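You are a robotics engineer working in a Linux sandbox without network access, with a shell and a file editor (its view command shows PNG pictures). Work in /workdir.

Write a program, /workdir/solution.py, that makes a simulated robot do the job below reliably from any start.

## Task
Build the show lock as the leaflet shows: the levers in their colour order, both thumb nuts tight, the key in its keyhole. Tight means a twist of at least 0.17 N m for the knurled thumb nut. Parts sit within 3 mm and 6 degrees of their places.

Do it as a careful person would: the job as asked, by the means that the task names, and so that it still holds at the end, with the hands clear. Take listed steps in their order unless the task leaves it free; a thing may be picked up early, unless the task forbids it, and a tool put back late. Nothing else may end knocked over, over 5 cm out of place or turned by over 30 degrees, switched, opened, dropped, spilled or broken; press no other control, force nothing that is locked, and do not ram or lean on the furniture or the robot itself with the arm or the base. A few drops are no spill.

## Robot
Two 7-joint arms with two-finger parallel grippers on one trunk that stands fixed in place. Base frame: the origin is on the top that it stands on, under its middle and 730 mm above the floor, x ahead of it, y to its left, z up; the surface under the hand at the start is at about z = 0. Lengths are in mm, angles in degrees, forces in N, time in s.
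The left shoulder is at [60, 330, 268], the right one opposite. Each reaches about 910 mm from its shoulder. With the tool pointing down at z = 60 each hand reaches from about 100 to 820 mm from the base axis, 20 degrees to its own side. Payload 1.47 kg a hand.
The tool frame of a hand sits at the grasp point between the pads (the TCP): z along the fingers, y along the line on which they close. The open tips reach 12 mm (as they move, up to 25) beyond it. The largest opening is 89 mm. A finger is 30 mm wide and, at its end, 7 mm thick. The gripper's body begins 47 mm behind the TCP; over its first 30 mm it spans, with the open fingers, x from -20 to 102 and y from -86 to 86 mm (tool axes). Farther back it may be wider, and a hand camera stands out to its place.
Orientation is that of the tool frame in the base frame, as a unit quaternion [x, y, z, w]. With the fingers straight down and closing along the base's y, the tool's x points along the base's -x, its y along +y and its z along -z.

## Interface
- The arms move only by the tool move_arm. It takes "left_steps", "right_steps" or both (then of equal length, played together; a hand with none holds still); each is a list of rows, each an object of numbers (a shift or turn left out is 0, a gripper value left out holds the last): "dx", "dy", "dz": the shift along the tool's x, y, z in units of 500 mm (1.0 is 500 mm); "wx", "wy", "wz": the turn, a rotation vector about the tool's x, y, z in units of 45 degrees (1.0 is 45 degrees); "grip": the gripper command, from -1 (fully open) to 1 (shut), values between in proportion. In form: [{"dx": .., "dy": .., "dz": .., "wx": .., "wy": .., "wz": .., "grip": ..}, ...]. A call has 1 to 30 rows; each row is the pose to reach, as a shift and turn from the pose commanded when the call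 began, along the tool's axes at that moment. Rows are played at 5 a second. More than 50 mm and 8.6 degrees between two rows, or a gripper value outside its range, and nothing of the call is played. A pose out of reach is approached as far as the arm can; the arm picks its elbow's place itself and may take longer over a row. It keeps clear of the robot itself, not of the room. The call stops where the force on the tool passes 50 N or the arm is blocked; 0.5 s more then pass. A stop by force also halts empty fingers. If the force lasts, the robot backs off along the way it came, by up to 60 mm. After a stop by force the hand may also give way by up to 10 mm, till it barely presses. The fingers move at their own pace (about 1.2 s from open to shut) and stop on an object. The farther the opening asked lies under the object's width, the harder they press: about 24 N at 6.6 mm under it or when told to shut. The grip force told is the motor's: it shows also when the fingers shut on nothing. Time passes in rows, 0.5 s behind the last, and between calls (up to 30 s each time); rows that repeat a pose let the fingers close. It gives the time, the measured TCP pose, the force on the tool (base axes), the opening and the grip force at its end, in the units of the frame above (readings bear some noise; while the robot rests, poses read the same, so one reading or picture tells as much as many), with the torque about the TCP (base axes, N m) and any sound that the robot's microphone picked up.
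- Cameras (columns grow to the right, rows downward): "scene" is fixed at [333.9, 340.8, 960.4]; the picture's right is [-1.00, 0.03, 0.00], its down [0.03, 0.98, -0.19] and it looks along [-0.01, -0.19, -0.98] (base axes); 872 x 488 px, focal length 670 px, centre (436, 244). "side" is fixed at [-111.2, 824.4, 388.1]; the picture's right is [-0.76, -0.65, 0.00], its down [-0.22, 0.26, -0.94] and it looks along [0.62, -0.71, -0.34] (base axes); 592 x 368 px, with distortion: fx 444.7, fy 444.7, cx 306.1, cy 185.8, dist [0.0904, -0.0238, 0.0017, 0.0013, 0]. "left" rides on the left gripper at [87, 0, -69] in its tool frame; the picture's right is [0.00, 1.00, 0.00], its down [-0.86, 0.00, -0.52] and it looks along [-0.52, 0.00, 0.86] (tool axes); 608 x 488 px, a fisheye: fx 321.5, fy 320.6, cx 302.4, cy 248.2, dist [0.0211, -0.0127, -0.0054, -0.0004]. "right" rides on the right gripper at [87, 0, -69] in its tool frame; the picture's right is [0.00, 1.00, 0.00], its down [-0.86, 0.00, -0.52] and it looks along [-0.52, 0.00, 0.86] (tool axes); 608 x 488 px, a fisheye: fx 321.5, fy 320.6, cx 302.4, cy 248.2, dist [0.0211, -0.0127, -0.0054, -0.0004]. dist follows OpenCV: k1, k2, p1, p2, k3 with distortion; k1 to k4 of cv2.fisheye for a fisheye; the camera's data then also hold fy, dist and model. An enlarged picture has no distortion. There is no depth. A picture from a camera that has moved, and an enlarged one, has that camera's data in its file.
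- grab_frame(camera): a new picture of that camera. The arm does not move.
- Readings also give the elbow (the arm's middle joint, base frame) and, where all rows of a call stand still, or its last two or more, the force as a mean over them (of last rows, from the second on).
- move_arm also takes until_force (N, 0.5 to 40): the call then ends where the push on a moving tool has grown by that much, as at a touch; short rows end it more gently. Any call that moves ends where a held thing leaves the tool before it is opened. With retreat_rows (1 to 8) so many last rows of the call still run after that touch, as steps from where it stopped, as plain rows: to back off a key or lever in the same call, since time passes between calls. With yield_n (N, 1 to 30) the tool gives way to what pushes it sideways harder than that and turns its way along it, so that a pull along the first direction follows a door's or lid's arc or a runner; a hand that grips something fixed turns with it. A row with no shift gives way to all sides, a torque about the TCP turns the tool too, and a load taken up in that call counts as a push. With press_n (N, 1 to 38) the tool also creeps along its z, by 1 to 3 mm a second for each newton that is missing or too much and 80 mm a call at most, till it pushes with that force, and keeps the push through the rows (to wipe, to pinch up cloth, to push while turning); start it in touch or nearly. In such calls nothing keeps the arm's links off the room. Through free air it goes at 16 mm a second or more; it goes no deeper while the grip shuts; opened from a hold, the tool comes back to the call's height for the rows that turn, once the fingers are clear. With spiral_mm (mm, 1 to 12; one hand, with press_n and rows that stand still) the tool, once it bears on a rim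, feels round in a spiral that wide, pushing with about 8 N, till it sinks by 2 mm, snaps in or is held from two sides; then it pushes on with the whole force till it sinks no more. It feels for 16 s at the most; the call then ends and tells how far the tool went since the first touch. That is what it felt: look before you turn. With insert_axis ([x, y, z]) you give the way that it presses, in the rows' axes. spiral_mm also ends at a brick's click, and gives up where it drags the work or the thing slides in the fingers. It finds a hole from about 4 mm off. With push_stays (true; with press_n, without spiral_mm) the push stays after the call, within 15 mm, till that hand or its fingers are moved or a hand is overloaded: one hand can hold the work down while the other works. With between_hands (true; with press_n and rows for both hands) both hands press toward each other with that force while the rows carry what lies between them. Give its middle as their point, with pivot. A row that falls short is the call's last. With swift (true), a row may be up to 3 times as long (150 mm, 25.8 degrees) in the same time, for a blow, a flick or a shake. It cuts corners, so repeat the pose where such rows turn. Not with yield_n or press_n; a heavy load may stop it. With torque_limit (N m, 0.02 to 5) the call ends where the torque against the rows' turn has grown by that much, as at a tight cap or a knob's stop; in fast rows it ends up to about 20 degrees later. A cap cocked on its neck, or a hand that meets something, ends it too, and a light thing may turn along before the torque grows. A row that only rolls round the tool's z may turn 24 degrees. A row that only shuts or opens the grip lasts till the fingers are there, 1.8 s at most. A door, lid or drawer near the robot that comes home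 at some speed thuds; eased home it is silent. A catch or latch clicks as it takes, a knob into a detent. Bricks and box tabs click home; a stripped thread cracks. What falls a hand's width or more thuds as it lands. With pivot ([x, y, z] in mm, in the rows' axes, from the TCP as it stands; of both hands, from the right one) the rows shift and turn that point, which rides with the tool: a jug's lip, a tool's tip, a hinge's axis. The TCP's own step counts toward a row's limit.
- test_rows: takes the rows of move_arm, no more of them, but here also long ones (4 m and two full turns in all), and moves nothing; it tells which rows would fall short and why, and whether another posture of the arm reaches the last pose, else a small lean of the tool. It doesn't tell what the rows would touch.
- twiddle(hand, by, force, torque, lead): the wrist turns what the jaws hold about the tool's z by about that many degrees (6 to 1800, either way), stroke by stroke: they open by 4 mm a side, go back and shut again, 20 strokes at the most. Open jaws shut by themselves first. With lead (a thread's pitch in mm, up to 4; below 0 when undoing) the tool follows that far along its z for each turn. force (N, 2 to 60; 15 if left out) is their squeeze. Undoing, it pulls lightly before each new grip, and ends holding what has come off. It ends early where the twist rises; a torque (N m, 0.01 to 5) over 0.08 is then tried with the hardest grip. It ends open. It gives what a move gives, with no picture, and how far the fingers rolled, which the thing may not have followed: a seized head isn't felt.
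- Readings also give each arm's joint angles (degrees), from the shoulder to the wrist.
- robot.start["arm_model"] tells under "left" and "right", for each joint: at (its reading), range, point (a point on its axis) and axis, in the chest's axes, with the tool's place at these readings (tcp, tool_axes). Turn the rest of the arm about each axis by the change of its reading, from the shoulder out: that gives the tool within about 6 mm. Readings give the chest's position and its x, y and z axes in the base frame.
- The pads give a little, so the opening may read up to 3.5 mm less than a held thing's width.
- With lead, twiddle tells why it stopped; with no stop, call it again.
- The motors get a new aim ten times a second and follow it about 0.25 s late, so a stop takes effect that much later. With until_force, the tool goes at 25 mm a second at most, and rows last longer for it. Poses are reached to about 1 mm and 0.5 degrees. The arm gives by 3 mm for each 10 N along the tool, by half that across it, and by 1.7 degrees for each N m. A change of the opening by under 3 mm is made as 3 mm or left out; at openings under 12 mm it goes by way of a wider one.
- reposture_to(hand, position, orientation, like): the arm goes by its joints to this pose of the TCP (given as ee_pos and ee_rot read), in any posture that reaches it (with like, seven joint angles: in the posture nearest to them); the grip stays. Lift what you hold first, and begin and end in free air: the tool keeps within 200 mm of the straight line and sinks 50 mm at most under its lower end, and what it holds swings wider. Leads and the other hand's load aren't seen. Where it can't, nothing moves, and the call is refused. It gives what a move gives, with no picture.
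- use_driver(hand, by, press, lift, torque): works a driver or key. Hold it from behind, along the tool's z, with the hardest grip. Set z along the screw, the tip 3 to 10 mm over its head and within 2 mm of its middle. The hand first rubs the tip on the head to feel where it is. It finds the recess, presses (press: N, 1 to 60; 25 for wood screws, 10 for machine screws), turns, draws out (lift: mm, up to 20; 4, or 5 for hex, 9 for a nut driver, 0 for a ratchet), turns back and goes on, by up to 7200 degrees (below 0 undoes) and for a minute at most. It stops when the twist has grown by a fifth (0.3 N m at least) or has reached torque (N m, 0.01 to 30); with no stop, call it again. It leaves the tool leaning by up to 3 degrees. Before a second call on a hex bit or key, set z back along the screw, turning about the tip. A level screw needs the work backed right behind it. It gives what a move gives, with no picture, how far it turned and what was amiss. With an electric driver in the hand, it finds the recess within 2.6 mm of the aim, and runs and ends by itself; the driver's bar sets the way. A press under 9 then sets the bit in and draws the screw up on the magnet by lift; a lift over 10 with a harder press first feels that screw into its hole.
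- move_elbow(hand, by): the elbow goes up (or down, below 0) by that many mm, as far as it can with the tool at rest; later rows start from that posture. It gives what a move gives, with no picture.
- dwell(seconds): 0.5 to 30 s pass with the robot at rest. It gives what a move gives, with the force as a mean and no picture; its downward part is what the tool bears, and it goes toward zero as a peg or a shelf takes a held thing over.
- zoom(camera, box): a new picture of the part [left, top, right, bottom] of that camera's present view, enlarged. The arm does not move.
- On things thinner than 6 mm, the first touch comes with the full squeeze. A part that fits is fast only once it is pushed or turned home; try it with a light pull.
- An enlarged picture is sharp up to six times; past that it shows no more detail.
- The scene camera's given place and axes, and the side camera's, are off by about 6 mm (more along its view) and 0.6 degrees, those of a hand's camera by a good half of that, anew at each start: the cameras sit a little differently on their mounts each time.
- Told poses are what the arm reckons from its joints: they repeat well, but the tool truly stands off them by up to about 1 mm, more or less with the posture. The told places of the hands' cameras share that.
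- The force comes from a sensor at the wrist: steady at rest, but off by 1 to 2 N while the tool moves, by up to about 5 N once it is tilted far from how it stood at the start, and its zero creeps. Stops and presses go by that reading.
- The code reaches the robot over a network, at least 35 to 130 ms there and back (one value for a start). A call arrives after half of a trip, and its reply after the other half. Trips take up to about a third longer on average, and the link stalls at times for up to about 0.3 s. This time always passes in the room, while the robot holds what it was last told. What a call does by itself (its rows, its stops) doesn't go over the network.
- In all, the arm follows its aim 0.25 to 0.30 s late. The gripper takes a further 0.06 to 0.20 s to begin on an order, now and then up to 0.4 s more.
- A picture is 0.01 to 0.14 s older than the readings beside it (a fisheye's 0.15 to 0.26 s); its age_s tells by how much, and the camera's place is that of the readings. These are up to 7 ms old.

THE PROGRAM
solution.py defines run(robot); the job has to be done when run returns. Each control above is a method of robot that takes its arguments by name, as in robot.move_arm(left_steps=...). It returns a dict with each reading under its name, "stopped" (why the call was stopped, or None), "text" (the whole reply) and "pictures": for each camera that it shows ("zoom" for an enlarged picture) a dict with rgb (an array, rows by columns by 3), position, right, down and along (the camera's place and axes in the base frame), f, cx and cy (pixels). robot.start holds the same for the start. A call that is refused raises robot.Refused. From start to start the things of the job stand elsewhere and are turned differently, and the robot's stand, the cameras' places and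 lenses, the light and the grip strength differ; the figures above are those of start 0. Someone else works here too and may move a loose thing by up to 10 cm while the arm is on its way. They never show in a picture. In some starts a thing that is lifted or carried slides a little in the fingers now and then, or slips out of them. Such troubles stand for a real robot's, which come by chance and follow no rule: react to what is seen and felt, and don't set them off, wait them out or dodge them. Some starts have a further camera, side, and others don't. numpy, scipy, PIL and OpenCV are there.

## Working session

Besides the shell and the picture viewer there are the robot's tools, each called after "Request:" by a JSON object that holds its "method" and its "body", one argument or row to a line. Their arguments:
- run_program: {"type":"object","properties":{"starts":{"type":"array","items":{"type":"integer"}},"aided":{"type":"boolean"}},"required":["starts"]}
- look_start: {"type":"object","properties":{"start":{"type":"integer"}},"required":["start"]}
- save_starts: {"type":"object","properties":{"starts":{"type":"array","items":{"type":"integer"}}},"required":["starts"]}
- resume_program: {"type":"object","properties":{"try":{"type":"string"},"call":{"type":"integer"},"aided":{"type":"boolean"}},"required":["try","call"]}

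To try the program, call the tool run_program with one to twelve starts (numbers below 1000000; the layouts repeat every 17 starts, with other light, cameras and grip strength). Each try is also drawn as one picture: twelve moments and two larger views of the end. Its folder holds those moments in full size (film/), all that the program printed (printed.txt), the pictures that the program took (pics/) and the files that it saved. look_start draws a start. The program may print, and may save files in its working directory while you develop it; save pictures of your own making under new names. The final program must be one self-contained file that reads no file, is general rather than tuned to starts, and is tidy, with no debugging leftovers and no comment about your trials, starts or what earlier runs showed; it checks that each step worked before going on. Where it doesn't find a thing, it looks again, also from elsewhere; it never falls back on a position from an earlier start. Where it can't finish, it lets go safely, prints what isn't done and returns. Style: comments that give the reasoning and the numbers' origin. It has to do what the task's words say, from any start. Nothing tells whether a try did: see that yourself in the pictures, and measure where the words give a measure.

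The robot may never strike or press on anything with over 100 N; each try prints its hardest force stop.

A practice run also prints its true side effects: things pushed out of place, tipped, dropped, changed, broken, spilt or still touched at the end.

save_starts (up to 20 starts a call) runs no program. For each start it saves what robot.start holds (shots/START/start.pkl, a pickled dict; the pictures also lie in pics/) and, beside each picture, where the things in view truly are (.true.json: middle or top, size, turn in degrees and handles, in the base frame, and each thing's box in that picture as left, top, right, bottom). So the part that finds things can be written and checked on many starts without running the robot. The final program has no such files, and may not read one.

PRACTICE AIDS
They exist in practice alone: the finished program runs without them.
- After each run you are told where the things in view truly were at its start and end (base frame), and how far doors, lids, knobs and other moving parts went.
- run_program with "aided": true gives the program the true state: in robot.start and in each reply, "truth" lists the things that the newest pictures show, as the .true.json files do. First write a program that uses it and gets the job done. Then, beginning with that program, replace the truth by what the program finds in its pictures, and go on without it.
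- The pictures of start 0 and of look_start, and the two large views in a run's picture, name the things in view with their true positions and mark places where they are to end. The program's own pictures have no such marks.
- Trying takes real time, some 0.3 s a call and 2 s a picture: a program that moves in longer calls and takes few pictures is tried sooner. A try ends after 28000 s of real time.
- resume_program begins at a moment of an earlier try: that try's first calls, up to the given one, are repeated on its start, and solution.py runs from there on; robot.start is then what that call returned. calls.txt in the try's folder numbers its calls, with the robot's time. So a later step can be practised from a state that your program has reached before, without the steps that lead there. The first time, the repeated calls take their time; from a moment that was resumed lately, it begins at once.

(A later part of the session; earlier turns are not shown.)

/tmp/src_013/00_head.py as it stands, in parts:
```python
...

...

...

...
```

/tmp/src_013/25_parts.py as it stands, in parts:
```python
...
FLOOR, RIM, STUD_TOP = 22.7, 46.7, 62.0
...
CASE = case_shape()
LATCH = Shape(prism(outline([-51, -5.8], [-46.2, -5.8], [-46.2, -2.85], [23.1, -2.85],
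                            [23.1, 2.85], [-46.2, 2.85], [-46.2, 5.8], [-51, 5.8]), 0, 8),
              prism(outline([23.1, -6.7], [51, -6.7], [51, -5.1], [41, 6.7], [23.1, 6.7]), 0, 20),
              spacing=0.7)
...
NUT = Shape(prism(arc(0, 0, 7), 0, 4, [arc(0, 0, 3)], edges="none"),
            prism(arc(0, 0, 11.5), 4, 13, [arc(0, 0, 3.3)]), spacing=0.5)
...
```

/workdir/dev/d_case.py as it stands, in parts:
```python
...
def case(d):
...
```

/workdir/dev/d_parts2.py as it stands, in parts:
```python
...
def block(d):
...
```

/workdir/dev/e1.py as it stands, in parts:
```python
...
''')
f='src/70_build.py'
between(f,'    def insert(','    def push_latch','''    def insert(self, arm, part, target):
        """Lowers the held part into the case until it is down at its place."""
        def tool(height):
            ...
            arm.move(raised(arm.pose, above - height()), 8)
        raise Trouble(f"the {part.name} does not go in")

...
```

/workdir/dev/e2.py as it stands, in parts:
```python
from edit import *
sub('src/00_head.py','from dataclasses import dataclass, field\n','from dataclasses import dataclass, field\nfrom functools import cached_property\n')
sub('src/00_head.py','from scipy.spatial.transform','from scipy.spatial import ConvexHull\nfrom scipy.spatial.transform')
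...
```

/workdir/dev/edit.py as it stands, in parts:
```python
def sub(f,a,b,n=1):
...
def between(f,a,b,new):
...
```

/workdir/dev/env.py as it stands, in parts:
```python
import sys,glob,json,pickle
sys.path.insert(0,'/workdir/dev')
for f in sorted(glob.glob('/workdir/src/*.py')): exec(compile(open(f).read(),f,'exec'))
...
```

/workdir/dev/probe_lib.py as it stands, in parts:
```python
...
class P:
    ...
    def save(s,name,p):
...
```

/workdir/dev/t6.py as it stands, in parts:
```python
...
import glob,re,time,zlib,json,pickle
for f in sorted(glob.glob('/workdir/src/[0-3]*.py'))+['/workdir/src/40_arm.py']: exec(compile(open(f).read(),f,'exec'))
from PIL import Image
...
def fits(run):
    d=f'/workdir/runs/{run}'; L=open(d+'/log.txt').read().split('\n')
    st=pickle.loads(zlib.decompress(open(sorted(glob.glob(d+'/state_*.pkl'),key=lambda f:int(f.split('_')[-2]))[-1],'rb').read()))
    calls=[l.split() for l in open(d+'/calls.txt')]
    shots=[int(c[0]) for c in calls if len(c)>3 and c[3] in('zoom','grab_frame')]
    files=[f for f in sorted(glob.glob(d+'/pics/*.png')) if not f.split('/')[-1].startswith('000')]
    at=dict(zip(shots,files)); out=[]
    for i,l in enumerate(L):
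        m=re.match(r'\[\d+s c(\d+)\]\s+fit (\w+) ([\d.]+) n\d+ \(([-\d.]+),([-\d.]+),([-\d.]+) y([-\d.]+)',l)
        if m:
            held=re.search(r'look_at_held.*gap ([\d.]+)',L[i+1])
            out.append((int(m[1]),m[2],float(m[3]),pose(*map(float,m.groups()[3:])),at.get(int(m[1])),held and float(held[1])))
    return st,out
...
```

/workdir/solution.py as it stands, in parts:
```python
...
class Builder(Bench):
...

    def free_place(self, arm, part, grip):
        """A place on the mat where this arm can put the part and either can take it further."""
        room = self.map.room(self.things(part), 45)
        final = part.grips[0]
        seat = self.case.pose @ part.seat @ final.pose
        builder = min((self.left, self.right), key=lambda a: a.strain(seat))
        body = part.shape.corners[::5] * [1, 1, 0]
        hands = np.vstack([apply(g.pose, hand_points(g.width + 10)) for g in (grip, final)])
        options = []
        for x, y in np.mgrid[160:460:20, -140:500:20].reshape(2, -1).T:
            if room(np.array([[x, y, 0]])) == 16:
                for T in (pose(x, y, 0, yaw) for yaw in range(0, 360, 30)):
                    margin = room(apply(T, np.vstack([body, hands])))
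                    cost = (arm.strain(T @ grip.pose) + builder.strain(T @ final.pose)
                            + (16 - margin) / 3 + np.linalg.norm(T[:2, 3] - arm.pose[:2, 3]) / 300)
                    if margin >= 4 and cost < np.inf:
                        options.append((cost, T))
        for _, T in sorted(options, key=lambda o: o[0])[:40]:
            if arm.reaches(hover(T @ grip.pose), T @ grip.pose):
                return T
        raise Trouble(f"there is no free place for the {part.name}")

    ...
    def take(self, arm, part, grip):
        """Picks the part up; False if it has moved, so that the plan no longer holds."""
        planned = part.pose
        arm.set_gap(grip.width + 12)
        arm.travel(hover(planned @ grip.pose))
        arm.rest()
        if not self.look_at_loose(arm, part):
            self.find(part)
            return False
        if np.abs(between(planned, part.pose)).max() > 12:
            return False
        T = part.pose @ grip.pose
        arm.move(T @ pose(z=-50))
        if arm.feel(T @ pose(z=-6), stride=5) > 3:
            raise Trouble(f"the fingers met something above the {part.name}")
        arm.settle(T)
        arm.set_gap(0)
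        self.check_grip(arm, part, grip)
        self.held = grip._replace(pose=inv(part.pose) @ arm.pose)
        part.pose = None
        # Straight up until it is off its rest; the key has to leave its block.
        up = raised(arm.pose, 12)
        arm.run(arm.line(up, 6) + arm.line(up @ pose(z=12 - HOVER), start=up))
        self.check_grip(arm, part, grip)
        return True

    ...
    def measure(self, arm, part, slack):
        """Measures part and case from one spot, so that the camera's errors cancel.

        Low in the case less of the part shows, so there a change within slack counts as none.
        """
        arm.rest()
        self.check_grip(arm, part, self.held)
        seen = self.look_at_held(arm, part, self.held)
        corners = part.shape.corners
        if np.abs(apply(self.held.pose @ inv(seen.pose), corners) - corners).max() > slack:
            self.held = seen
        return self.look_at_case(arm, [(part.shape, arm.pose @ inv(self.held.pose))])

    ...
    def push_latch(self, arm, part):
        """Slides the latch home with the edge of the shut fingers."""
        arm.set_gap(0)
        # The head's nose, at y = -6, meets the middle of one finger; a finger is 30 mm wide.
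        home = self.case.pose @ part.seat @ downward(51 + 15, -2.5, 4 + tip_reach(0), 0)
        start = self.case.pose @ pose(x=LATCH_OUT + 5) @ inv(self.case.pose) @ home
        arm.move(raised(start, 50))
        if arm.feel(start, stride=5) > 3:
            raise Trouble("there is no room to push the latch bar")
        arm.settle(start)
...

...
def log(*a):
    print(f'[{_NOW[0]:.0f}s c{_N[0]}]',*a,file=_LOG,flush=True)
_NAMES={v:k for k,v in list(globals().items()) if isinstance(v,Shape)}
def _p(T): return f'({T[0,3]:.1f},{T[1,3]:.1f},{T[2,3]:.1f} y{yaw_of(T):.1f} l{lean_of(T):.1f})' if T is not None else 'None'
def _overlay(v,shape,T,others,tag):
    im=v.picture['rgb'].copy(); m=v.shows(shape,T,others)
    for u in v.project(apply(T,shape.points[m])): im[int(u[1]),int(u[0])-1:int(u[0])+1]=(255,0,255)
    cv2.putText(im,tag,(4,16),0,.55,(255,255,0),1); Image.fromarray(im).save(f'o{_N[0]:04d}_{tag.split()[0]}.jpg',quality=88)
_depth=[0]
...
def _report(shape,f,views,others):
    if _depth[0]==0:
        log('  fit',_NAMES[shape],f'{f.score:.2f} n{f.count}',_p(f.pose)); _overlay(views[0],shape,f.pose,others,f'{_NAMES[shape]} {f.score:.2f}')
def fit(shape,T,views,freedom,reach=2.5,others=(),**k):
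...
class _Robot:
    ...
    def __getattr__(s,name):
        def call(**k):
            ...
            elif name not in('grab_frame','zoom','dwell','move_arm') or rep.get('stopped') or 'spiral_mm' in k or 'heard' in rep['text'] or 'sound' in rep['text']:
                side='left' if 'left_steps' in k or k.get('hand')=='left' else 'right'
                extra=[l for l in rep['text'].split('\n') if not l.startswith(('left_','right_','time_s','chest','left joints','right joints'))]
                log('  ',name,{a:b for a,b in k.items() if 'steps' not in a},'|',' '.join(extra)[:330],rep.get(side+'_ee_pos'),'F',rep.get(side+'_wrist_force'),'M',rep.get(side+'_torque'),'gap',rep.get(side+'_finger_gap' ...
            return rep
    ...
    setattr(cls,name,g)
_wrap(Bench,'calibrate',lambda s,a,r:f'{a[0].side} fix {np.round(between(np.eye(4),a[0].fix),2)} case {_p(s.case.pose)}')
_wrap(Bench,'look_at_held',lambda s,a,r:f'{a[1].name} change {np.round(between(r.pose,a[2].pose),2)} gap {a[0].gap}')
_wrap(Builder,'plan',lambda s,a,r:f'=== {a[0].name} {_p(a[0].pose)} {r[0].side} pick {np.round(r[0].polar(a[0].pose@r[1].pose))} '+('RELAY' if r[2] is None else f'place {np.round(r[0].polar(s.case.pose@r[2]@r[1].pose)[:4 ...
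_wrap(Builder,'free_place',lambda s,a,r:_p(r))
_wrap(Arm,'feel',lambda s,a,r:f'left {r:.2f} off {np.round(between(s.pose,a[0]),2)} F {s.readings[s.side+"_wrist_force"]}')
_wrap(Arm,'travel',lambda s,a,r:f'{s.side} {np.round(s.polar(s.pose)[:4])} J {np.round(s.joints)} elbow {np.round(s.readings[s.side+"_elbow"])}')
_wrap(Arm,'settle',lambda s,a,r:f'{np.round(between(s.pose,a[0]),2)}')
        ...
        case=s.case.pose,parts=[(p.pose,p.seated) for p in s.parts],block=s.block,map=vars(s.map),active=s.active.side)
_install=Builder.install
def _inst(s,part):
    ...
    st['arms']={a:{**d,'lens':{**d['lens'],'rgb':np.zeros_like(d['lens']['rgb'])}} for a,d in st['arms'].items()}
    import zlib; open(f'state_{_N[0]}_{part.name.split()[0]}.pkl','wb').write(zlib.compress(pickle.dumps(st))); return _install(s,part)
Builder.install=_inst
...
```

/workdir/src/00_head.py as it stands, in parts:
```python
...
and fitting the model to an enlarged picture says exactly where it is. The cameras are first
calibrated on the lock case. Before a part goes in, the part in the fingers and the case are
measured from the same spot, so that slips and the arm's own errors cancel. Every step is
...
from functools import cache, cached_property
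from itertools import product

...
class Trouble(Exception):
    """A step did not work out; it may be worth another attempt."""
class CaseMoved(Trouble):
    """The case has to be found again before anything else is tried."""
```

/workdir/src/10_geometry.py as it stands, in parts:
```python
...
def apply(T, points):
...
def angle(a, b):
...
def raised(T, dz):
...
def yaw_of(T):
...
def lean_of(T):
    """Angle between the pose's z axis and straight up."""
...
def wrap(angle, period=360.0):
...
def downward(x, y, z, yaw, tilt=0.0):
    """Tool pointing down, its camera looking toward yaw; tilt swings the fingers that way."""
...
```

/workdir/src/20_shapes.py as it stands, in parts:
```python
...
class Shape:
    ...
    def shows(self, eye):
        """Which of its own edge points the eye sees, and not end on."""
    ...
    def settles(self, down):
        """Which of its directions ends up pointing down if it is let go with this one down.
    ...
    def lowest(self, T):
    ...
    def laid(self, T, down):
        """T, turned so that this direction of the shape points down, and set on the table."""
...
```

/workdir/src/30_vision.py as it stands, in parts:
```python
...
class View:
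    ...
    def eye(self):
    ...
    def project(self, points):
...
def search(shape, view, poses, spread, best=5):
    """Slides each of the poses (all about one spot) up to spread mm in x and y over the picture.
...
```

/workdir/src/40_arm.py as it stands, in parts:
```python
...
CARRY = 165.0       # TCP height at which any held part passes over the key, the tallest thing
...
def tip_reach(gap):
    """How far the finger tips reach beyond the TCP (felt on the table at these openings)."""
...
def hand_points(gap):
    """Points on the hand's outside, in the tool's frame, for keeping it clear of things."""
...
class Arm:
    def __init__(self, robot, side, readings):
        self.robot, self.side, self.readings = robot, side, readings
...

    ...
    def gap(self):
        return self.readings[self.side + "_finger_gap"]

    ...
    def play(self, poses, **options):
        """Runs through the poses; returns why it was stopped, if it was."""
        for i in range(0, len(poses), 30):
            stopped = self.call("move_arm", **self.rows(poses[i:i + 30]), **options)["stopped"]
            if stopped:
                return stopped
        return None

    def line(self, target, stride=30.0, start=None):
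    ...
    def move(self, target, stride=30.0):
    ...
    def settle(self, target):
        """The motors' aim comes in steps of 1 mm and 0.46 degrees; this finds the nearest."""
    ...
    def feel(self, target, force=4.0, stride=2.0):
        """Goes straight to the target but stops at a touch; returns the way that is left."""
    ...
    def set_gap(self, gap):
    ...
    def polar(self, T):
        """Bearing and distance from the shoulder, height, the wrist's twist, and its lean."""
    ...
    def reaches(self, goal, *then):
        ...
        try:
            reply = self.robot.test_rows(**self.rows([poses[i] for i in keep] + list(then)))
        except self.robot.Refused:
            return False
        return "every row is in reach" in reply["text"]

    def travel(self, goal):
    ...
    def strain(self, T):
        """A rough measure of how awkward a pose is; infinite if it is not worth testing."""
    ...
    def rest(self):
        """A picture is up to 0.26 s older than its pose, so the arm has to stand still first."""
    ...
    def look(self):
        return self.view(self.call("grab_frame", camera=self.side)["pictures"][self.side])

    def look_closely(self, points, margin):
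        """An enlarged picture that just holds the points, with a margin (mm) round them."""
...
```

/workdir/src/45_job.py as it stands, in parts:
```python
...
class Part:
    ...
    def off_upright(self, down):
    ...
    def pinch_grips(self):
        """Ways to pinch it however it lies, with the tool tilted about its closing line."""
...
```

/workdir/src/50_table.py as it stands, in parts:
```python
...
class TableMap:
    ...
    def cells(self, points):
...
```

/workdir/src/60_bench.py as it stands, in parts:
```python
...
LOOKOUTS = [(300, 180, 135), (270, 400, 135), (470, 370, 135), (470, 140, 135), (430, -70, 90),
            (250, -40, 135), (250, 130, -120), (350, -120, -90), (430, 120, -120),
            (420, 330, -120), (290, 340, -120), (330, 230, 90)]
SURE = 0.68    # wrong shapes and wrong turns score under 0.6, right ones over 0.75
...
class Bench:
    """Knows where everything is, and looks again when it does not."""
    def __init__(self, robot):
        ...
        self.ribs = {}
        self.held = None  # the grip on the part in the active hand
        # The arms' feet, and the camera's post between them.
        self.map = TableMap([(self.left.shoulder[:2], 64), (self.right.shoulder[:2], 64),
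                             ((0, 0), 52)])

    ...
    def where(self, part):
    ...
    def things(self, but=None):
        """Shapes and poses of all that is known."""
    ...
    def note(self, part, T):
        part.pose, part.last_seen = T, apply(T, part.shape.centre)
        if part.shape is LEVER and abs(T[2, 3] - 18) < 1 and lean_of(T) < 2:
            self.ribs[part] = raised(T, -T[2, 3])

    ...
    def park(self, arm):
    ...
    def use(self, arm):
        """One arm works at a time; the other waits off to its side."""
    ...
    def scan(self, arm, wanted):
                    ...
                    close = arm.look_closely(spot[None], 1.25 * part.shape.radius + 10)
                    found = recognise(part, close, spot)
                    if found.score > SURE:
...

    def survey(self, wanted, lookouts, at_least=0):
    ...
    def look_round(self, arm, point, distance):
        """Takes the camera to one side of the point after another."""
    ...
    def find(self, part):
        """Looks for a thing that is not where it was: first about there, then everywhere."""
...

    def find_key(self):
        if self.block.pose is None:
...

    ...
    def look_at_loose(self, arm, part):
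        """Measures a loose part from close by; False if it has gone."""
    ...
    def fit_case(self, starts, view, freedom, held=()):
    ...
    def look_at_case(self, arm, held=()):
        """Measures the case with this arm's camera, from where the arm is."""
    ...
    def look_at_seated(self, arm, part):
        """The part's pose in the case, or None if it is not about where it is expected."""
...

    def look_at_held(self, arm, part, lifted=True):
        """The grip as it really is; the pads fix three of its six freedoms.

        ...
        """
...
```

```bash
cd /workdir; cat > src/65_plan.py <<'EOF'
# ---------------------------------------------------------------------------------------
# Planning: which arm, which grip, and by way of which place
# ---------------------------------------------------------------------------------------

LATCH_OUT = 13.0  # the latch goes in this far out, so that the fingers stay outside the wall
SLACK = 10.0      # the fingers come down this much wider than the part
SNUG = 5.0        # and this much in the case, where there is no more room

Plan = namedtuple("Plan", "cost arm grip target")


def hover(T):
    """Where the hand waits and looks: 115 mm off, partly above and partly behind."""
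    return raised(T @ pose(z=-69), 46)


def release(part, grip):
    """The best attitude in which to let a held part go: cost, pose, and its pose at rest.

    Best is to end upright, with little to topple and little to fall once the hand is down.
    """
    shape, hand = part.shape, apply(grip.pose, hand_points(grip.width + SNUG))
    attitudes = [np.eye(4)] + [pose(pitch=180)] * part.flips
    attitudes += [downward(0, 0, 0, 0, tilt) @ inv(grip.pose) for tilt in range(-55, 36, 5)]
    options = []
    for T in attitudes:
        if lean_of(T @ grip.pose) > 120:
            down = shape.settles(-T[2, :3])
            low = min(shape.lowest(T), apply(T, hand)[:, 2].min())
            cost = part.off_upright(down) / 3 + angle(-T[2, :3], down) / 5 + shape.lowest(T) - low
            T = pose(*-apply(T, shape.centre)[:2], -low) @ T
            options.append((cost, T, down))
    cost, T, down = min(options, key=lambda option: option[0])
    return cost, T, shape.laid(T, down)


class Planner(Bench):
    def obstacles(self, but):
        return self.things(but) + [(RIB, T) for T in self.ribs.values()]

    def near_seat(self, part):
        """A part that is nearly in its place can be taken the way it was put in."""
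        centre = part.shape.centre
        return np.linalg.norm(apply(part.pose, centre) - apply(self.case.pose @ part.seat, centre)) < 6

    def endings(self, part):
        """Every way to put the part in that leaves the hand room."""
        room = self.map.room([(shape, T) for shape, T in self.things(part)
                              if np.linalg.norm(T[:2, 3] - self.case.pose[:2, 3]) > 70], 0)
        for arm, grip, turn in product((self.left, self.right), part.grips, part.turns):
            target = part.seat @ pose(LATCH_OUT * (part.shape is LATCH), yaw=turn)
            T = self.case.pose @ target @ grip.pose
            if room(apply(T, hand_points(grip.width))) >= 2:
                yield Plan(1.5 * arm.strain(T), arm, grip, target)

    def pick_cost(self, part):
        """Returns a function: how awkward is it for this arm to take the part with this grip?"""
        # Unknown things on the mat are up to 45 mm high; round a part on a rest, it is the rest.
        low = part.shape.lowest(part.pose)
        room = self.map.room(self.obstacles(part), 45 if low < 5 else low - 2)

        def cost(arm, grip):
            T, points = part.pose @ grip.pose, hand_points(grip.width + SLACK)
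            margin = room(np.vstack([apply(T, points), apply(T @ pose(z=-40), points)]))
            if self.near_seat(part) and lean_of(grip.pose) > 179:
                margin = 16
            failures = sum(np.abs(between(T, U)).max() < 25 for U in part.failed)
            return (arm.strain(T) + grip.penalty + 8 * failures + 3 * (arm is not self.active)
                    + ((16 - margin) / 3 if margin >= 0 else np.inf))
        return cost

    def first_in_reach(self, plans, *tool_poses):
        """The cheapest plan whose poses its arm can reach, with as few changes of arm as may be."""
        plans, tested = sorted((p for p in plans if p.cost < np.inf), key=lambda p: p.cost), {}
        for arm in dict.fromkeys(p.arm for p in plans):
            self.use(arm)
            for plan in [p for p in plans if p.arm is arm][:80]:
                for T in (tool_pose(plan) for tool_pose in tool_poses):
                    key = arm.side, (np.round(T, 2) + 0.0).tobytes()
                    if key not in tested:
                        tested[key] = arm.reaches(hover(T), T)
                    if not tested[key]:
                        break
                else:
                    return plan
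        return None

    def at_seat(self, plan):
        return self.case.pose @ plan.target @ plan.grip.pose

    def plan(self, part):
        """How to take the part; the plan has no target if the part has to be moved first."""
        def at_part(plan):
            return part.pose @ plan.grip.pose

        cost, endings = self.pick_cost(part), list(self.endings(part))
        direct = [p._replace(cost=p.cost + cost(p.arm, p.grip)) for p in endings
                  if lean_of(part.pose) < 35]
        self.ending = self.first_in_reach(direct, at_part, self.at_seat)
        if self.ending:
            return self.ending
        self.ending = self.first_in_reach(endings, self.at_seat)
        if not self.ending:
            raise Trouble(f"no arm can reach the place of the {part.name}")
        moves = [Plan(cost(arm, grip), arm, grip, None) for grip in part.pinch_grips()
                 for arm in (self.left, self.right)]
        moves = [p._replace(cost=p.cost + release(part, p.grip)[0]) for p in moves if p.cost < np.inf]
        plan = self.first_in_reach(moves, at_part)
        if not plan:
            raise Trouble(f"no arm can get at the {part.name}")
        return plan

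    def free_place(self, arm, part):
        """Where on the mat this arm can let the part go, and how the part will lie there."""
        room, grip, then = self.map.room(self.obstacles(part), 45), self.held, self.ending
        _, T, resting = release(part, grip)
        tool, next_tool = T @ grip.pose, resting @ then.grip.pose
        points = [apply(U, part.shape.points[::6]) * [1, 1, 0] for U in (T, resting)]
        points.append(apply(tool, hand_points(grip.width + SLACK)))
        upright = lean_of(resting) < 10
        if upright:
            points.append(apply(next_tool, hand_points(then.grip.width + SLACK)))
        points, options = np.vstack(points), []
        for x, y in product(range(160, 460, 20), range(-140, 500, 20)):
            if room(np.array([[x, y, 0]])) == 16:
                for place in (pose(x, y, 0, yaw) for yaw in range(0, 360, 30)):
                    margin = room(apply(place, points))
                    if margin >= 4:
                        cost = arm.strain(place @ tool) + (16 - margin) / 3
                        cost += then.arm.strain(place @ next_tool if upright else place @ tool)
                        options.append((cost + np.linalg.norm((place - arm.pose)[:2, 3]) / 300, place))
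        for _, place in sorted(options, key=lambda option: option[0])[:40]:
            if arm.reaches(hover(place @ tool), place @ tool):
                return place @ T, place @ resting
        raise Trouble(f"there is no free place for the {part.name}")


EOF
cat > src/70_build.py <<'EOF'
# ---------------------------------------------------------------------------------------
# Building
# ---------------------------------------------------------------------------------------

TWIST = 0.25  # N m; asked for is 0.17, and the wrist's reading errs a little
ATTEMPTS = 10


def misplacement(part, T):
    """How far (mm, degrees) a pose in the case is from the part's place."""
    centre, turn = part.shape.centre, between(part.seat, T)[3:]
    spin = wrap(yaw_of(T) - yaw_of(part.seat), part.period) if part.period else 0
    return np.linalg.norm(apply(T, centre) - apply(part.seat, centre)), np.hypot(spin, lean_of(T))


def in_place(part, T):
    """The task allows 3 mm and 6 degrees; a quarter of that is left for errors of measuring."""
    distance, turn = misplacement(part, T)
    return distance < 2.25 and turn < 4.5


class Builder(Planner):
    # --- handling

    def check_grip(self, arm, part):
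        # The pads give, so the opening may read up to 3.5 mm less than the width.
        if not max(self.held.width - 4.5, 1) < arm.gap < self.held.width + 2.5:
            raise Trouble(f"the fingers do not hold the {part.name} as they should")

    def reach_down(self, arm, part, T):
        arm.move(T @ pose(z=-50))
        if arm.feel(T @ pose(z=-6), stride=5) > 3:
            raise Trouble(f"the fingers met something above the {part.name}")
        arm.settle(T)

    def take(self, arm, part, grip):
        """Picks the part up; False if it has moved, so that the plan no longer holds."""
        planned = part.pose
        arm.set_gap(grip.width + (SNUG if self.near_seat(part) else SLACK))
        arm.travel(hover(planned @ grip.pose))
        arm.rest()
        if not self.look_at_loose(arm, part):
            part.pose = None
            return False
        if np.abs(between(planned, part.pose)).max() > 12:
            return False
        T = part.pose @ grip.pose
        part.failed.append(T)
        self.reach_down(arm, part, T)
        arm.set_gap(0)
        self.held = grip._replace(pose=inv(part.pose) @ arm.pose)
        try:
            self.check_grip(arm, part)
            self.held = self.look_at_held(arm, part, lifted=False)
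        except Trouble:
            self.held = None
            raise
        part.failed.pop()
        part.pose = None
        # Slowly until it is off its rest, and straight up: the key has to leave its block.
        off, up = raised(arm.pose, 12), raised(arm.pose, 46)
        arm.run(arm.line(off, 6) + arm.line(up, start=off) + arm.line(hover(arm.pose), start=up))
        self.check_grip(arm, part)
        return True

    def withdraw(self, arm):
        clear = arm.pose @ pose(z=-30)
        arm.run(arm.line(clear, 10) + arm.line(hover(arm.pose), start=clear))

    def let_go(self, arm, part):
        # The key's bow is 26 mm wide, and must not catch should it turn.
        arm.set_gap(34 if part is self.key else self.held.width + SNUG)
        self.held = None
        self.withdraw(arm)

    def put_down(self, arm, part):
        T, resting = self.free_place(arm, part)
        tool = T @ self.held.pose
        arm.travel(hover(tool))
        arm.move(raised(tool, 30))
        arm.feel(raised(tool, -1.5), stride=3)
        self.note(part, resting)
        self.let_go(arm, part)

    def measure(self, arm, part, slack):
        """Measures part and case from one spot, so that the camera's errors cancel.

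        Low in the case less of the part shows, so there a change within slack counts as none.
        """
        arm.rest()
        self.check_grip(arm, part)
        seen, corners = self.look_at_held(arm, part), part.shape.corners
        if np.abs(apply(self.held.pose @ inv(seen.pose), corners) - corners).max() > slack:
            self.held = seen
        slide = between(self.ending.grip.pose, self.held.pose)
        if part is not self.key and (np.abs(slide[[0, 2]]).max() > 4.5 or abs(slide[4]) > 8):
            raise Trouble(f"the {part.name} has slid too far in the fingers")
        self.look_at_case(arm, [(part.shape, arm.pose @ inv(self.held.pose))])

    def insert(self, arm, part, target):
        """Lowers the held part into the case until it is down at its place."""
        def tool(height):
            return self.case.pose @ raised(target, height) @ self.held.pose

        def height():
            return (arm.pose - tool(0))[2, 3]

        above = part.entry - target[2, 3]
        arm.travel(tool(max(above + 45, CARRY - 20 - tool(0)[2, 3])))
        self.measure(arm, part, 0)
        arm.move(tool(above + 15))
        arm.feel(tool(above), stride=4)
        # Fingers that reach below a lever must stop short of the next; it drops the rest.
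        end = max(-1.0, 0.5 - apply(self.held.pose, hand_points(self.held.width))[:, 2].min())
        down = max(1.0, end + 1.2)
        if part.shape is NUT:
            # It slips 5 mm onto its stud before the thread begins.
            end, down = STUD_TOP - 8 - target[2, 3], STUD_TOP - 2 - target[2, 3]
        # Bevels need a firmer push, but that would turn a long part in the fingers.
        push = 10 if part.shape.radius < 25 else 4
        # The camera looks along the tool's x, and so judges that direction worst.
        for attempt, (dx, dy) in enumerate(((0, 0), (0, 0), (1, 0), (-1, 0), (0, 1), (0, -1))):
            self.measure(arm, part, 0.3 if attempt else 1.0)
            arm.settle(tool(above) @ pose(dx, dy))
            for force in (4, push, push):
                before = height()
                arm.feel(raised(arm.pose, end - before), force)
                if height() < down:
                    return self.check_grip(arm, part)
                if height() > before - 0.5:
                    break
            arm.move(raised(arm.pose, above - height()), 8)
        raise Trouble(f"the {part.name} does not go in")

    def push_latch(self, arm, part):
        """Slides the latch home with the edge of the shut fingers."""
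        def tool(out):
            # The head's nose, at y = -6, meets the middle of one finger; a finger is 30 mm wide.
            return self.case.pose @ part.seat @ downward(51 + 15 + out, -2.5, 4 + tip_reach(0), 0)

        start = tool(LATCH_OUT + 5)
        arm.set_gap(0)
        arm.travel(hover(start))
        self.reach_down(arm, part, start)
        arm.feel(tool(0), force=8)
        part.pose = part.seat
        arm.move(start, 10)
        self.withdraw(arm)

    def tighten(self, arm, part):
        """Runs the nut down its stud, some six turns, until the wrist feels the twist."""
        if not self.held:
            T = self.where(part) @ self.ending.grip.pose
            arm.set_gap(self.ending.grip.width + SLACK)
            arm.travel(hover(T))
            self.reach_down(arm, part, T)
        # From here on the nut must not be lifted, as the case would come along.
        self.held, part.pose, stopped = None, part.pose, None
        for _ in range(6):
            stopped = stopped or arm.call("twiddle", hand=arm.side, by=1800, force=15, torque=TWIST,
                                          lead=1.0)["stopped"]
        if "torque asked" not in (stopped or ""):
            raise Trouble(f"the nut did not get tight ({stopped})")
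        self.withdraw(arm)

    # --- the steps of the leaflet

    def bring(self, part):
        """Takes the part into the case, or at least to a better place on the table."""
        if part.pose is None:
            self.find(part)
        _, arm, grip, target = self.plan(part)
        self.use(arm)
        if not self.take(arm, part, grip):
            return
        if target is None:
            return self.put_down(arm, part)
        self.insert(arm, part, target)
        part.pose, part.seated = target, True
        if part.shape is not NUT:
            self.let_go(arm, part)

    def inspect(self, part):
        """Where the part is in the case, if it can be seen. Bad news has to be seen twice."""
        arm, seen = self.active, None
        arm.rest()
        for _ in chain([None], self.look_round(arm, apply(self.where(part), part.shape.centre), 200)):
            self.look_at_case(arm)
            found = self.look_at_seated(arm, part)
            if found is not None and (in_place(part, found) or seen is not None):
                return found
            seen = seen if found is None else found
        return seen

    def install(self, part):
        """One attempt at a part; True once it is seen to be in its place."""
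        if not part.seated:
            self.bring(part)
        if not part.seated:
            return False
        if part.shape is LATCH:
            self.push_latch(self.active, part)
        if part.shape is NUT:
            self.tighten(self.active, part)
        seen = self.inspect(part)
        if seen is None:
            part.last_seen = apply(self.where(part), part.shape.centre)
            part.pose, part.seated = None, False
            raise Trouble(f"the {part.name} is not to be seen at its place")
        part.pose = seen
        if in_place(part, seen):
            return True
        if part.shape not in (LATCH, NUT):
            part.pose, part.seated = self.where(part), False
        raise Trouble(f"the {part.name} is off its place")

    def back_off(self, part):
        """Gets the hand up, whatever has happened. It only opens if that drops nothing."""
        arm = self.active
        arm.call("dwell", seconds=1.0)
        if self.held and arm.gap < 1:
            part.last_seen = apply(arm.pose @ inv(self.held.pose), part.shape.centre)
            self.held, part.pose, part.seated = None, None, False
        if not self.held and arm.readings[arm.side + "_grip_force"] > 1:
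            arm.set_gap(arm.gap + SNUG)
        if arm.pose[2, 3] < CARRY:
            arm.play(arm.line(raised(arm.pose, CARRY - arm.pose[2, 3]), 15))

    def persist(self, action, part):
        """Tries until the action succeeds, starting afresh with empty hands after any trouble."""
        case_moved = False
        for _ in range(ATTEMPTS):
            try:
                if case_moved:
                    self.find_case()
                    case_moved = False
                if self.held:
                    self.put_down(self.active, part)
                if action(part):
                    return
            except Trouble as trouble:
                print(f"Another attempt is needed: {trouble}.")
                case_moved |= isinstance(trouble, CaseMoved)
                self.back_off(part)
        raise Trouble(f"{ATTEMPTS} attempts at the {part.name} have failed")

    def get_bearings(self, case):
        self.survey([case], LOOKOUTS)
        if case.pose is None:
            raise Trouble("the case is nowhere to be seen")
        self.use(self.left)
        self.survey([self.block, *self.parts[:-1]], LOOKOUTS, 6)
        return True

    def build(self):
        self.persist(self.get_bearings, self.case)
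        self.assemble()

    def assemble(self):
        for part in self.parts:
            if not part.seated:
                self.persist(self.install, part)
        self.park(self.active)


def run(robot):
    Builder(robot).build()
EOF
python3 - <<'EOF'
import sys; sys.path.insert(0,'/workdir/dev')
from edit import *
sub('src/00_head.py',"from itertools import product","from itertools import chain, product")
sub('src/70_build.py','''    centre, turn = part.shape.centre, between(part.seat, T)[3:]
''','''    centre = part.shape.centre
''')
sub('src/70_build.py','''        self.held, part.pose, stopped = None, part.pose, None''','''        self.held = stopped = None''')
sub('src/40_arm.py','''            if stopped:
                return stopped
        return None''','''            if stopped and "left the tool" in stopped:
                raise Trouble("the part has slipped out of the fingers")
            if stopped:
                return stopped
        return None''')
sub('src/60_bench.py','''    def find_key(self):''','''    def find_case(self):
        """With parts in it the case's colour is no guide, but it cannot have gone far."""
        arm, (x, y), yaw = self.active, self.case.pose[:2, 3], yaw_of(self.case.pose)
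        freedom = 9, 9, 5, 0.5, 0.5, 5
        for _ in self.look_round(arm, np.array([x, y, 0]), 380):
            view, starts = arm.look(), []
            for dx, dy in product((-75, 0, 75), repeat=2):
                poses = [pose(x + dx, y + dy, 0, yaw + a) for a in np.arange(-80, 81, 2.5)]
                starts += search(CASE, view, poses, 40, 2)
            rough = max((self.fit_case([T], view, freedom) for T in starts), key=lambda f: f.score)
            view = arm.look_closely(apply(rough.pose, CASE.corners), 14)
            found = self.fit_case([raised(rough.pose, dz) for dz in range(-8, 9, 2)], view, freedom)
            if found.score > SURE:
                return self.note(self.case, found.pose)
        raise CaseMoved("the case is nowhere to be seen")

    def find_key(self):''')
sub('src/60_bench.py','''        part.pose, part.last_seen = T, apply(T, part.shape.centre)
''','''        if part.flips and T[2, 2] < -0.5:
            T = T @ pose(z=2 * part.shape.centre[2], pitch=180)
        part.pose, part.last_seen = T, apply(T, part.shape.centre)
''')
sub('src/60_bench.py','''        self.held = None  # the grip on the part in the active hand
''','''        self.held = None    # the grip on the part in the active hand
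        self.ending = None  # how that part is to go in
''')
EOF
cat > dev/debug.py <<'EOF'


# ======================= DEBUG (never in the final file) =======================
import pickle, time, traceback, sys, zlib, base64
from PIL import Image
_T0=time.time(); _N=[0]; _LOG=open('log.txt','w'); _NOW=[0.0]
def log(*a):
    print(f'[{_NOW[0]:.0f}s c{_N[0]}]',*a,file=_LOG,flush=True)
_NAMES={v:k for k,v in list(globals().items()) if isinstance(v,Shape)}
def _name(s): return _NAMES.get(s) or [n+'w' for k,n in _NAMES.items() if vars(k).get('whole') is s][0]
def _p(T): return f'({T[0,3]:.1f},{T[1,3]:.1f},{T[2,3]:.1f} y{yaw_of(T):.1f} l{lean_of(T):.1f})' if T is not None else 'None'
def _overlay(v,shape,T,others,tag):
    im=v.picture['rgb'].copy(); m=v.shows(shape,T,others)
    for u in v.project(apply(T,shape.points[m])):
        if 1<u[0]<im.shape[1]-1 and 0<u[1]<im.shape[0]: im[int(u[1]),int(u[0])-1:int(u[0])+1]=(255,0,255)
    cv2.putText(im,tag,(4,16),0,.55,(255,255,0),1); Image.fromarray(im).save(f'o{_N[0]:04d}_{tag.split()[0]}.jpg',quality=88)
_depth=[0]
_fit,_best_fit,_recognise=fit,best_fit,recognise
def _report(shape,f,view,others):
    if _depth[0]==0:
        log('  fit',_name(shape),f'{f.score:.2f}',_p(f.pose)); _overlay(view,shape,f.pose,others,f'{_name(shape)} {f.score:.2f}')
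def fit(shape,T,view,freedom,reach=2.5,others=(),**k):
    f=_fit(shape,T,view,freedom,reach,others,**k); _report(shape,f,view,others); return f
def best_fit(shape,starts,view,freedom,reach=2.5,others=(),**k):
    _depth[0]+=1; f=_best_fit(shape,starts,view,freedom,reach,others,**k); _depth[0]-=1; _report(shape,f,view,others); return f
def recognise(part,view,spot,*a):
    _depth[0]+=1; f=_recognise(part,view,spot,*a); _depth[0]-=1
    log('  recognise',part.name,np.round(spot),f'{f.score:.2f}',_p(f.pose))
    return f
class _Robot:
    def __init__(s,r): s.r=r; s.start=r.start; s.Refused=r.Refused
    def __getattr__(s,name):
        def call(**k):
            try: rep=getattr(s.r,name)(**k)
            except s.r.Refused as e: log('  REFUSED',name,e); raise
            _N[0]+=1; _NOW[0]=rep.get('time_s',_NOW[0])
            if name=='test_rows':
                if 'every row is in reach' not in rep['text']: log('  test:',rep['text'][:110].replace('\n',' '))
            elif name not in('grab_frame','zoom','dwell','move_arm') or rep.get('stopped') or 'heard' in rep['text'] or 'sound' in rep['text']:
                side='left' if 'left_steps' in k or k.get('hand')=='left' else 'right'
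                extra=[l for l in rep['text'].split('\n') if not l.startswith(('left_','right_','time_s','chest','left joints','right joints'))]
                extra=' '.join(extra).replace("the force on the tool changed by as much as was asked; the commanded pose now lies on the row's","TOUCH")
                log('  ',name,{a:b for a,b in k.items() if 'steps' not in a},'|',extra[:330],rep.get(side+'_ee_pos'),'F',rep.get(side+'_wrist_force'),'M',rep.get(side+'_torque'),'gap',rep.get(side+'_finger_gap'))
            return rep
        return call
def _wrap(cls,name,show):
    f=getattr(cls,name)
    def g(self,*a,**k):
        try: r=f(self,*a,**k)
        except Trouble as e:
            if not getattr(e,'logged',0): e.logged=1; log(name,'TROUBLE',e)
            raise
        t=show(self,a,r)
        if t: log(name,t)
        return r
    setattr(cls,name,g)
_wrap(Bench,'calibrate',lambda s,a,r:f'{a[0].side} fix {np.round(between(np.eye(4),a[0].fix),2)} case {_p(s.case.pose)}')
_wrap(Bench,'look_at_held',lambda s,a,r:f'{a[1].name} change {np.round(between(r.pose,s.held.pose),2)} gap {a[0].gap}')
_wrap(Planner,'plan',lambda s,a,r:f'=== {a[0].name} {_p(a[0].pose)} {r.arm.side} cost {r.cost:.1f} pick {np.round(r.arm.polar(a[0].pose@r.grip.pose))} '+(f'RELAY w{r.grip.width}' if r.target is None else f'place {np.round(r.arm.polar(s.at_seat(r))[:4])}'))
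_wrap(Planner,'free_place',lambda s,a,r:_p(r[0])+_p(r[1]))
_wrap(Builder,'inspect',lambda s,a,r:f'>>> {a[0].name} '+('None' if r is None else f'{np.round(misplacement(a[0],r),1)} {np.round(between(a[0].seat,r),1)}'))
_wrap(Builder,'install',lambda s,a,r:None)
_wrap(Bench,'find',lambda s,a,r:f'{a[0].name} {_p(a[0].pose)}')
_wrap(Arm,'feel',lambda s,a,r:f'left {r:.2f} off {np.round(between(s.pose,a[0]),2)} F {s.readings[s.side+"_wrist_force"]}')
_wrap(Arm,'travel',lambda s,a,r:f'{s.side} {np.round(s.polar(s.pose)[:4])} J {np.round(s.joints)} elbow {np.round(s.readings[s.side+"_elbow"])}')
_wrap(Arm,'settle',lambda s,a,r:f'{np.round(between(s.pose,a[0]),2)}')
def _all(s): return [s.case,s.block,*s.parts]
def _state(s):
    arms={a.side:{k:v for k,v in vars(a).items() if k not in('robot','readings')} for a in (s.left,s.right)}
    arms={a:{**d,'lens':{**d['lens'],'rgb':np.zeros_like(d['lens']['rgb'])}} for a,d in arms.items()}
    return dict(arms=arms,readings={k:v for k,v in s.left.readings.items() if k.startswith(('left_','right_'))},
        parts=[(p.pose,p.seated,p.last_seen) for p in _all(s)],ribs={_all(s).index(p):T for p,T in s.ribs.items()},
        map={k:v for k,v in vars(s.map).items() if k!='grid'},active=s.active.side)
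def restore(robot,st):
    class R: start=None
    b=Builder.__new__(Builder); rd=st['readings']; init=Arm.__init__
    def fake(a,r,side,readings): vars(a).update(st['arms'][side]); a.robot=robot; a.readings=rd
    Arm.__init__=fake; R.start={}; b.__init__(R); Arm.__init__=init
    b.active=getattr(b,st['active'])
    for p,(T,sd,ls) in zip(_all(b),st['parts']): p.pose,p.seated,p.last_seen=T,sd,ls
    b.ribs={_all(b)[i]:T for i,T in st['ribs'].items()}; vars(b.map).update(st['map'])
    return b
_install=Builder.install
def _inst(s,part):
    open(f'state_{_N[0]}_{part.name.split()[0]}.pkl','wb').write(zlib.compress(pickle.dumps(_state(s)))); return _install(s,part)
Builder.install=_inst
def resume(robot,blob,call):
    _N[0]=call; b=restore(robot,pickle.loads(zlib.decompress(base64.b64decode(blob)))); b.left.rest()
    return b
_run=run
def run(robot):
    np.set_printoptions(suppress=True,linewidth=200)
    try: _run(_Robot(robot))
    except Exception: log(traceback.format_exc()); print(traceback.format_exc()[-300:])
    print('real',round(time.time()-_T0),'s, cpu',round(time.process_time()))
EOF
cat > dev/offline.py <<'EOF'
from env import *
import zlib,re
_src=open('/workdir/dev/debug.py').read()
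exec(_src[_src.index('def _all(s)'):_src.index('_install=')],globals())
exec(_src[_src.index('def _p(T)'):_src.index('def _overlay')],globals())
P=_p
def load(f,robot=None): return restore(robot,pickle.loads(zlib.decompress(open(f,'rb').read())))
def states(run): return sorted(glob.glob(f'/workdir/runs/{run}/state_*.pkl'),key=lambda f:int(f.split('_')[-2]))
def shots(run):
    d=f'/workdir/runs/{run}'; calls=[l.split() for l in open(d+'/calls.txt')]
    n=[int(c[0]) for c in calls if len(c)>3 and c[3] in('zoom','grab_frame')]
    files=[f for f in sorted(glob.glob(d+'/pics/*.png')) if not f.split('/')[-1].startswith('000')]
    return dict(zip(n[-len(files):],files))
np.set_printoptions(suppress=True,linewidth=200,precision=2)
EOF
cat > dev/t7.py <<'EOF'
from offline import *
import time
# planning offline on an old state with the new code
st=pickle.loads(zlib.decompress(open(states('013_start13')[0],'rb').read()))
st['parts']=[(st['case'],False,None),(st['block'],False,None)]+[(T,s,None) for T,s in st['parts']]; st['ribs']={}
b=restore(None,st)
for p in [b.case,b.block]+b.parts: b.note(p,p.pose)
Arm.reaches=lambda s,*a:True
Bench.use=lambda s,a:None
for p in b.parts:
    t=time.time(); r=b.plan(p); print(p.name,r.arm.side,f'{r.cost:.1f}',r.arm.polar(p.pose@r.grip.pose),r.target is not None,f'{time.time()-t:.1f}s',f'r{p.shape.radius:.0f}')
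# near-base and fallen parts
def show(p,T):
    for k in range(4):
        b.note(p,T); t=time.time()
        try: r=b.plan(p)
        except Trouble as e: print('   ',p.name,P(T),e); return
        if r.target is not None: print('   ',p.name,P(p.pose),'direct'); return
        b.held=r.grip; A,T=b.free_place(r.arm,p); b.held=None
        print('   ',p.name,P(p.pose),r.arm.side,f'cost {r.cost:.1f} w{r.grip.width}',r.arm.polar(p.pose@r.grip.pose).round(),'->',r.arm.polar(A@r.grip.pose).round(),'drop %.1f'%p.shape.lowest(A),P(A),P(T),f'{time.time()-t:.1f}s')
n={p.name.split()[0]:p for p in b.parts}
for name,T in (('nut',pose(109,411)),('nut',pose(125,261)),('latch',pose(171,409,0,200)),('bolt',pose(180,330,0,180)),('follower',pose(150,390)),('sleeve',pose(150,390,0,40))):
    print(name); old=n[name].pose; show(n[name],T); n[name].pose=old
for name,d in (('sleeve',(0,1,0)),('follower',(1,0,0)),('follower',(0,0,1)),('nut',(0,0,1)),('nut',(1,0,0)),('latch',(0,1,0)),('latch',(0,-1,0)),('latch',(0,0,1)),('bolt',(0,1,0)),('bolt',(0,0,1)),('collar',(1,0,0)),('red',(0,0,1)),('red',(0,0,-1))):
    p=n[name]; old=p.pose; print(name,d); show(p,p.shape.laid(pose(330,420,0,30),p.shape.settles(np.array(d,float)))); p.pose=old
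EOF
cd dev && python3 t7.py
```

```text
latch bar left 1.8 [ -0.5  226.16  28.14 -15.97  -0.12   0.03   0.  ] True 0.1s r52
bolt left 1.7 [-27.76 225.69  30.92 -53.48  -0.19   0.     0.  ] True 0.1s r58
sleeve left 0.5 [-73.31 400.25  38.39  89.88  -0.1    0.06   0.  ] True 0.1s r14
follower left 0.2 [-77.35 265.67  50.81 -22.21  -0.19   0.09   0.  ] True 0.1s r17
red lever left 5.3 [-13.69 466.97  41.84  13.85   0.     0.09  -0.  ] True 0.1s r32
blue lever left 5.4 [-25.26 502.08  42.03  25.34  -0.1    0.03   0.  ] True 0.1s r32
gold lever left 4.6 [ -35.01  554.8    41.66 -144.86    0.05   -0.01    0.  ] True 0.1s r32
green lever left 5.4 [-19.67 482.11  41.72  19.8    0.01   0.01  -0.  ] True 0.1s r32
purple lever left 5.1 [ -30.38  526.49   41.75 -149.51    0.09   -0.02    0.  ] True 0.1s r32
collar left 0.1 [-65.87 427.12  44.14   5.9    0.04  -0.04   0.  ] True 0.4s r8
cover left 0.4 [-53.39 513.48  49.97 -39.56  -1.41   0.16   0.  ] True 0.1s r78
nut left 0.1 [-25.33 389.01  29.78  25.03   0.    -0.03   0.  ] True 0.4s r13
nut left 0.0 [  5.4  357.98  29.73  -4.35  -0.04  -0.01  -0.  ] True 0.3s r13
key left 0.3 [ -4.24 427.3   88.17 -19.05   0.03   2.09  -0.  ] True 0.1s r39
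nut
    nut (109.0,411.0,0.0 y0.0 l0.0) no arm can get at the nut
nut
    nut (125.0,261.0,0.0 y0.0 l0.0) left cost 12.2 w23 [-47.  94.  30.   7.  -0. -25.  -0.] -> [-66. 492.  30.   6.  -0. -25.  -0.] drop -0.0 (260.0,-120.0,0.0 y-20.0 l0.0) (260.0,-120.0,0.0 y-20.0 l0.0) 1.1s
    nut (260.0,-120.0,0.0 y-20.0 l0.0) direct
latch
    latch bar (171.0,409.0,0.0 y-160.0 l0.0) no arm can get at the latch bar
bolt
    bolt (180.0,330.0,0.0 y180.0 l0.0) left cost 9.0 w21.6 [  0.  99.  30.   0.  -0. -25.  -0.] -> [-71. 487.  30.  41.   0. -25.   0.] drop -0.0 (239.9,-140.0,0.0 y150.0 l0.0) (240.1,-140.0,0.3 y150.0 l0.9) 0.6s
    bolt (240.1,-140.0,0.3 y150.0 l0.9) direct
follower
    follower (150.0,390.0,0.0 y0.0 l0.0) left cost 5.9 w13.6 [ 33. 115.  44. -13.   0. -25.   0.] -> [-73. 454.  44. -77.  -0. -25.  -0.] drop -0.0 (200.0,-100.0,0.0 y-170.0 l0.0) (200.0,-100.0,0.0 y-170.0 l0.0) 1.3s
    follower (200.0,-100.0,0.0 y-170.0 l0.0) direct
sleeve
    sleeve (150.0,390.0,0.0 y40.0 l0.0) left cost 6.3 w15 [ 34. 106.  38.   6.   0. -25.   0.] -> [-72. 387.  38. -18.   0. -25.  -0.] drop -0.0 (179.8,-40.0,0.0 y-90.0 l0.0) (179.8,-40.0,0.0 y-90.0 l0.0) 1.5s
    sleeve (179.8,-40.0,0.0 y-90.0 l0.0) direct
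sleeve (0, 1, 0)
    sleeve (335.0,409.9,7.5 y26.3 l90.0) no arm can get at the sleeve
follower (1, 0, 0)
    follower (316.7,411.2,9.5 y-56.4 l90.0) no arm can get at the follower
follower (0, 0, 1)
    follower (330.0,420.1,32.0 y-30.0 l179.8) no arm can get at the follower
nut (0, 0, 1)
    nut (330.0,420.0,13.0 y-30.0 l179.8) no arm can get at the nut
nut (1, 0, 0)
    nut (324.6,416.4,11.5 y-56.3 l90.0) no arm can get at the nut
latch (0, 1, 0)
    latch bar (335.1,411.4,6.4 y30.7 l90.0) no arm can get at the latch bar
latch (0, -1, 0)
    latch bar (325.1,428.7,6.4 y29.3 l90.0) no arm can get at the latch bar
latch (0, 0, 1)
    latch bar (331.4,420.8,16.1 y-150.0 l170.8) no arm can get at the latch bar
bolt (0, 1, 0)
    bolt (335.4,410.7,10.8 y30.0 l90.0) no arm can get at the bolt
bolt (0, 0, 1)
    bolt (329.7,419.8,21.5 y-150.0 l179.0) no arm can get at the bolt
collar (1, 0, 0)
    collar (327.9,418.6,7.5 y-56.3 l90.0) no arm can get at the collar
red (0, 0, 1)
    red lever (330.0,419.8,3.1 y-30.0 l179.8) no arm can get at the red lever
red (0, 0, -1)
    red lever (330.0,420.0,0.0 y30.0 l0.0) no arm can get at the red lever
```

```bash
cd /workdir; ls src; cat > dev/t8.py <<'EOF'
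from offline import *
st=pickle.loads(zlib.decompress(open(states('013_start13')[0],'rb').read()))
m=TableMap([]); vars(m).update(st['map'])
im=(m.free*255).astype(np.uint8)
im=cv2.cvtColor(im,cv2.COLOR_GRAY2RGB)
for p in ((330,420),(109,411),(171,409),(60,330),(0,0)):
    cv2.circle(im,tuple(int(v) for v in m.cells(np.array(p,float))),4,(255,0,0),1)
Image.fromarray(np.ascontiguousarray(im.transpose(1,0,2)[::-1,::-1])).save('/tmp/m.png')
EOF
cd dev; python3 t8.py
```

```text
00_head.py
10_geometry.py
20_shapes.py
25_parts.py
30_vision.py
35_colour.py
40_arm.py
45_job.py
50_table.py
60_bench.py
65_plan.py
70_build.py
```

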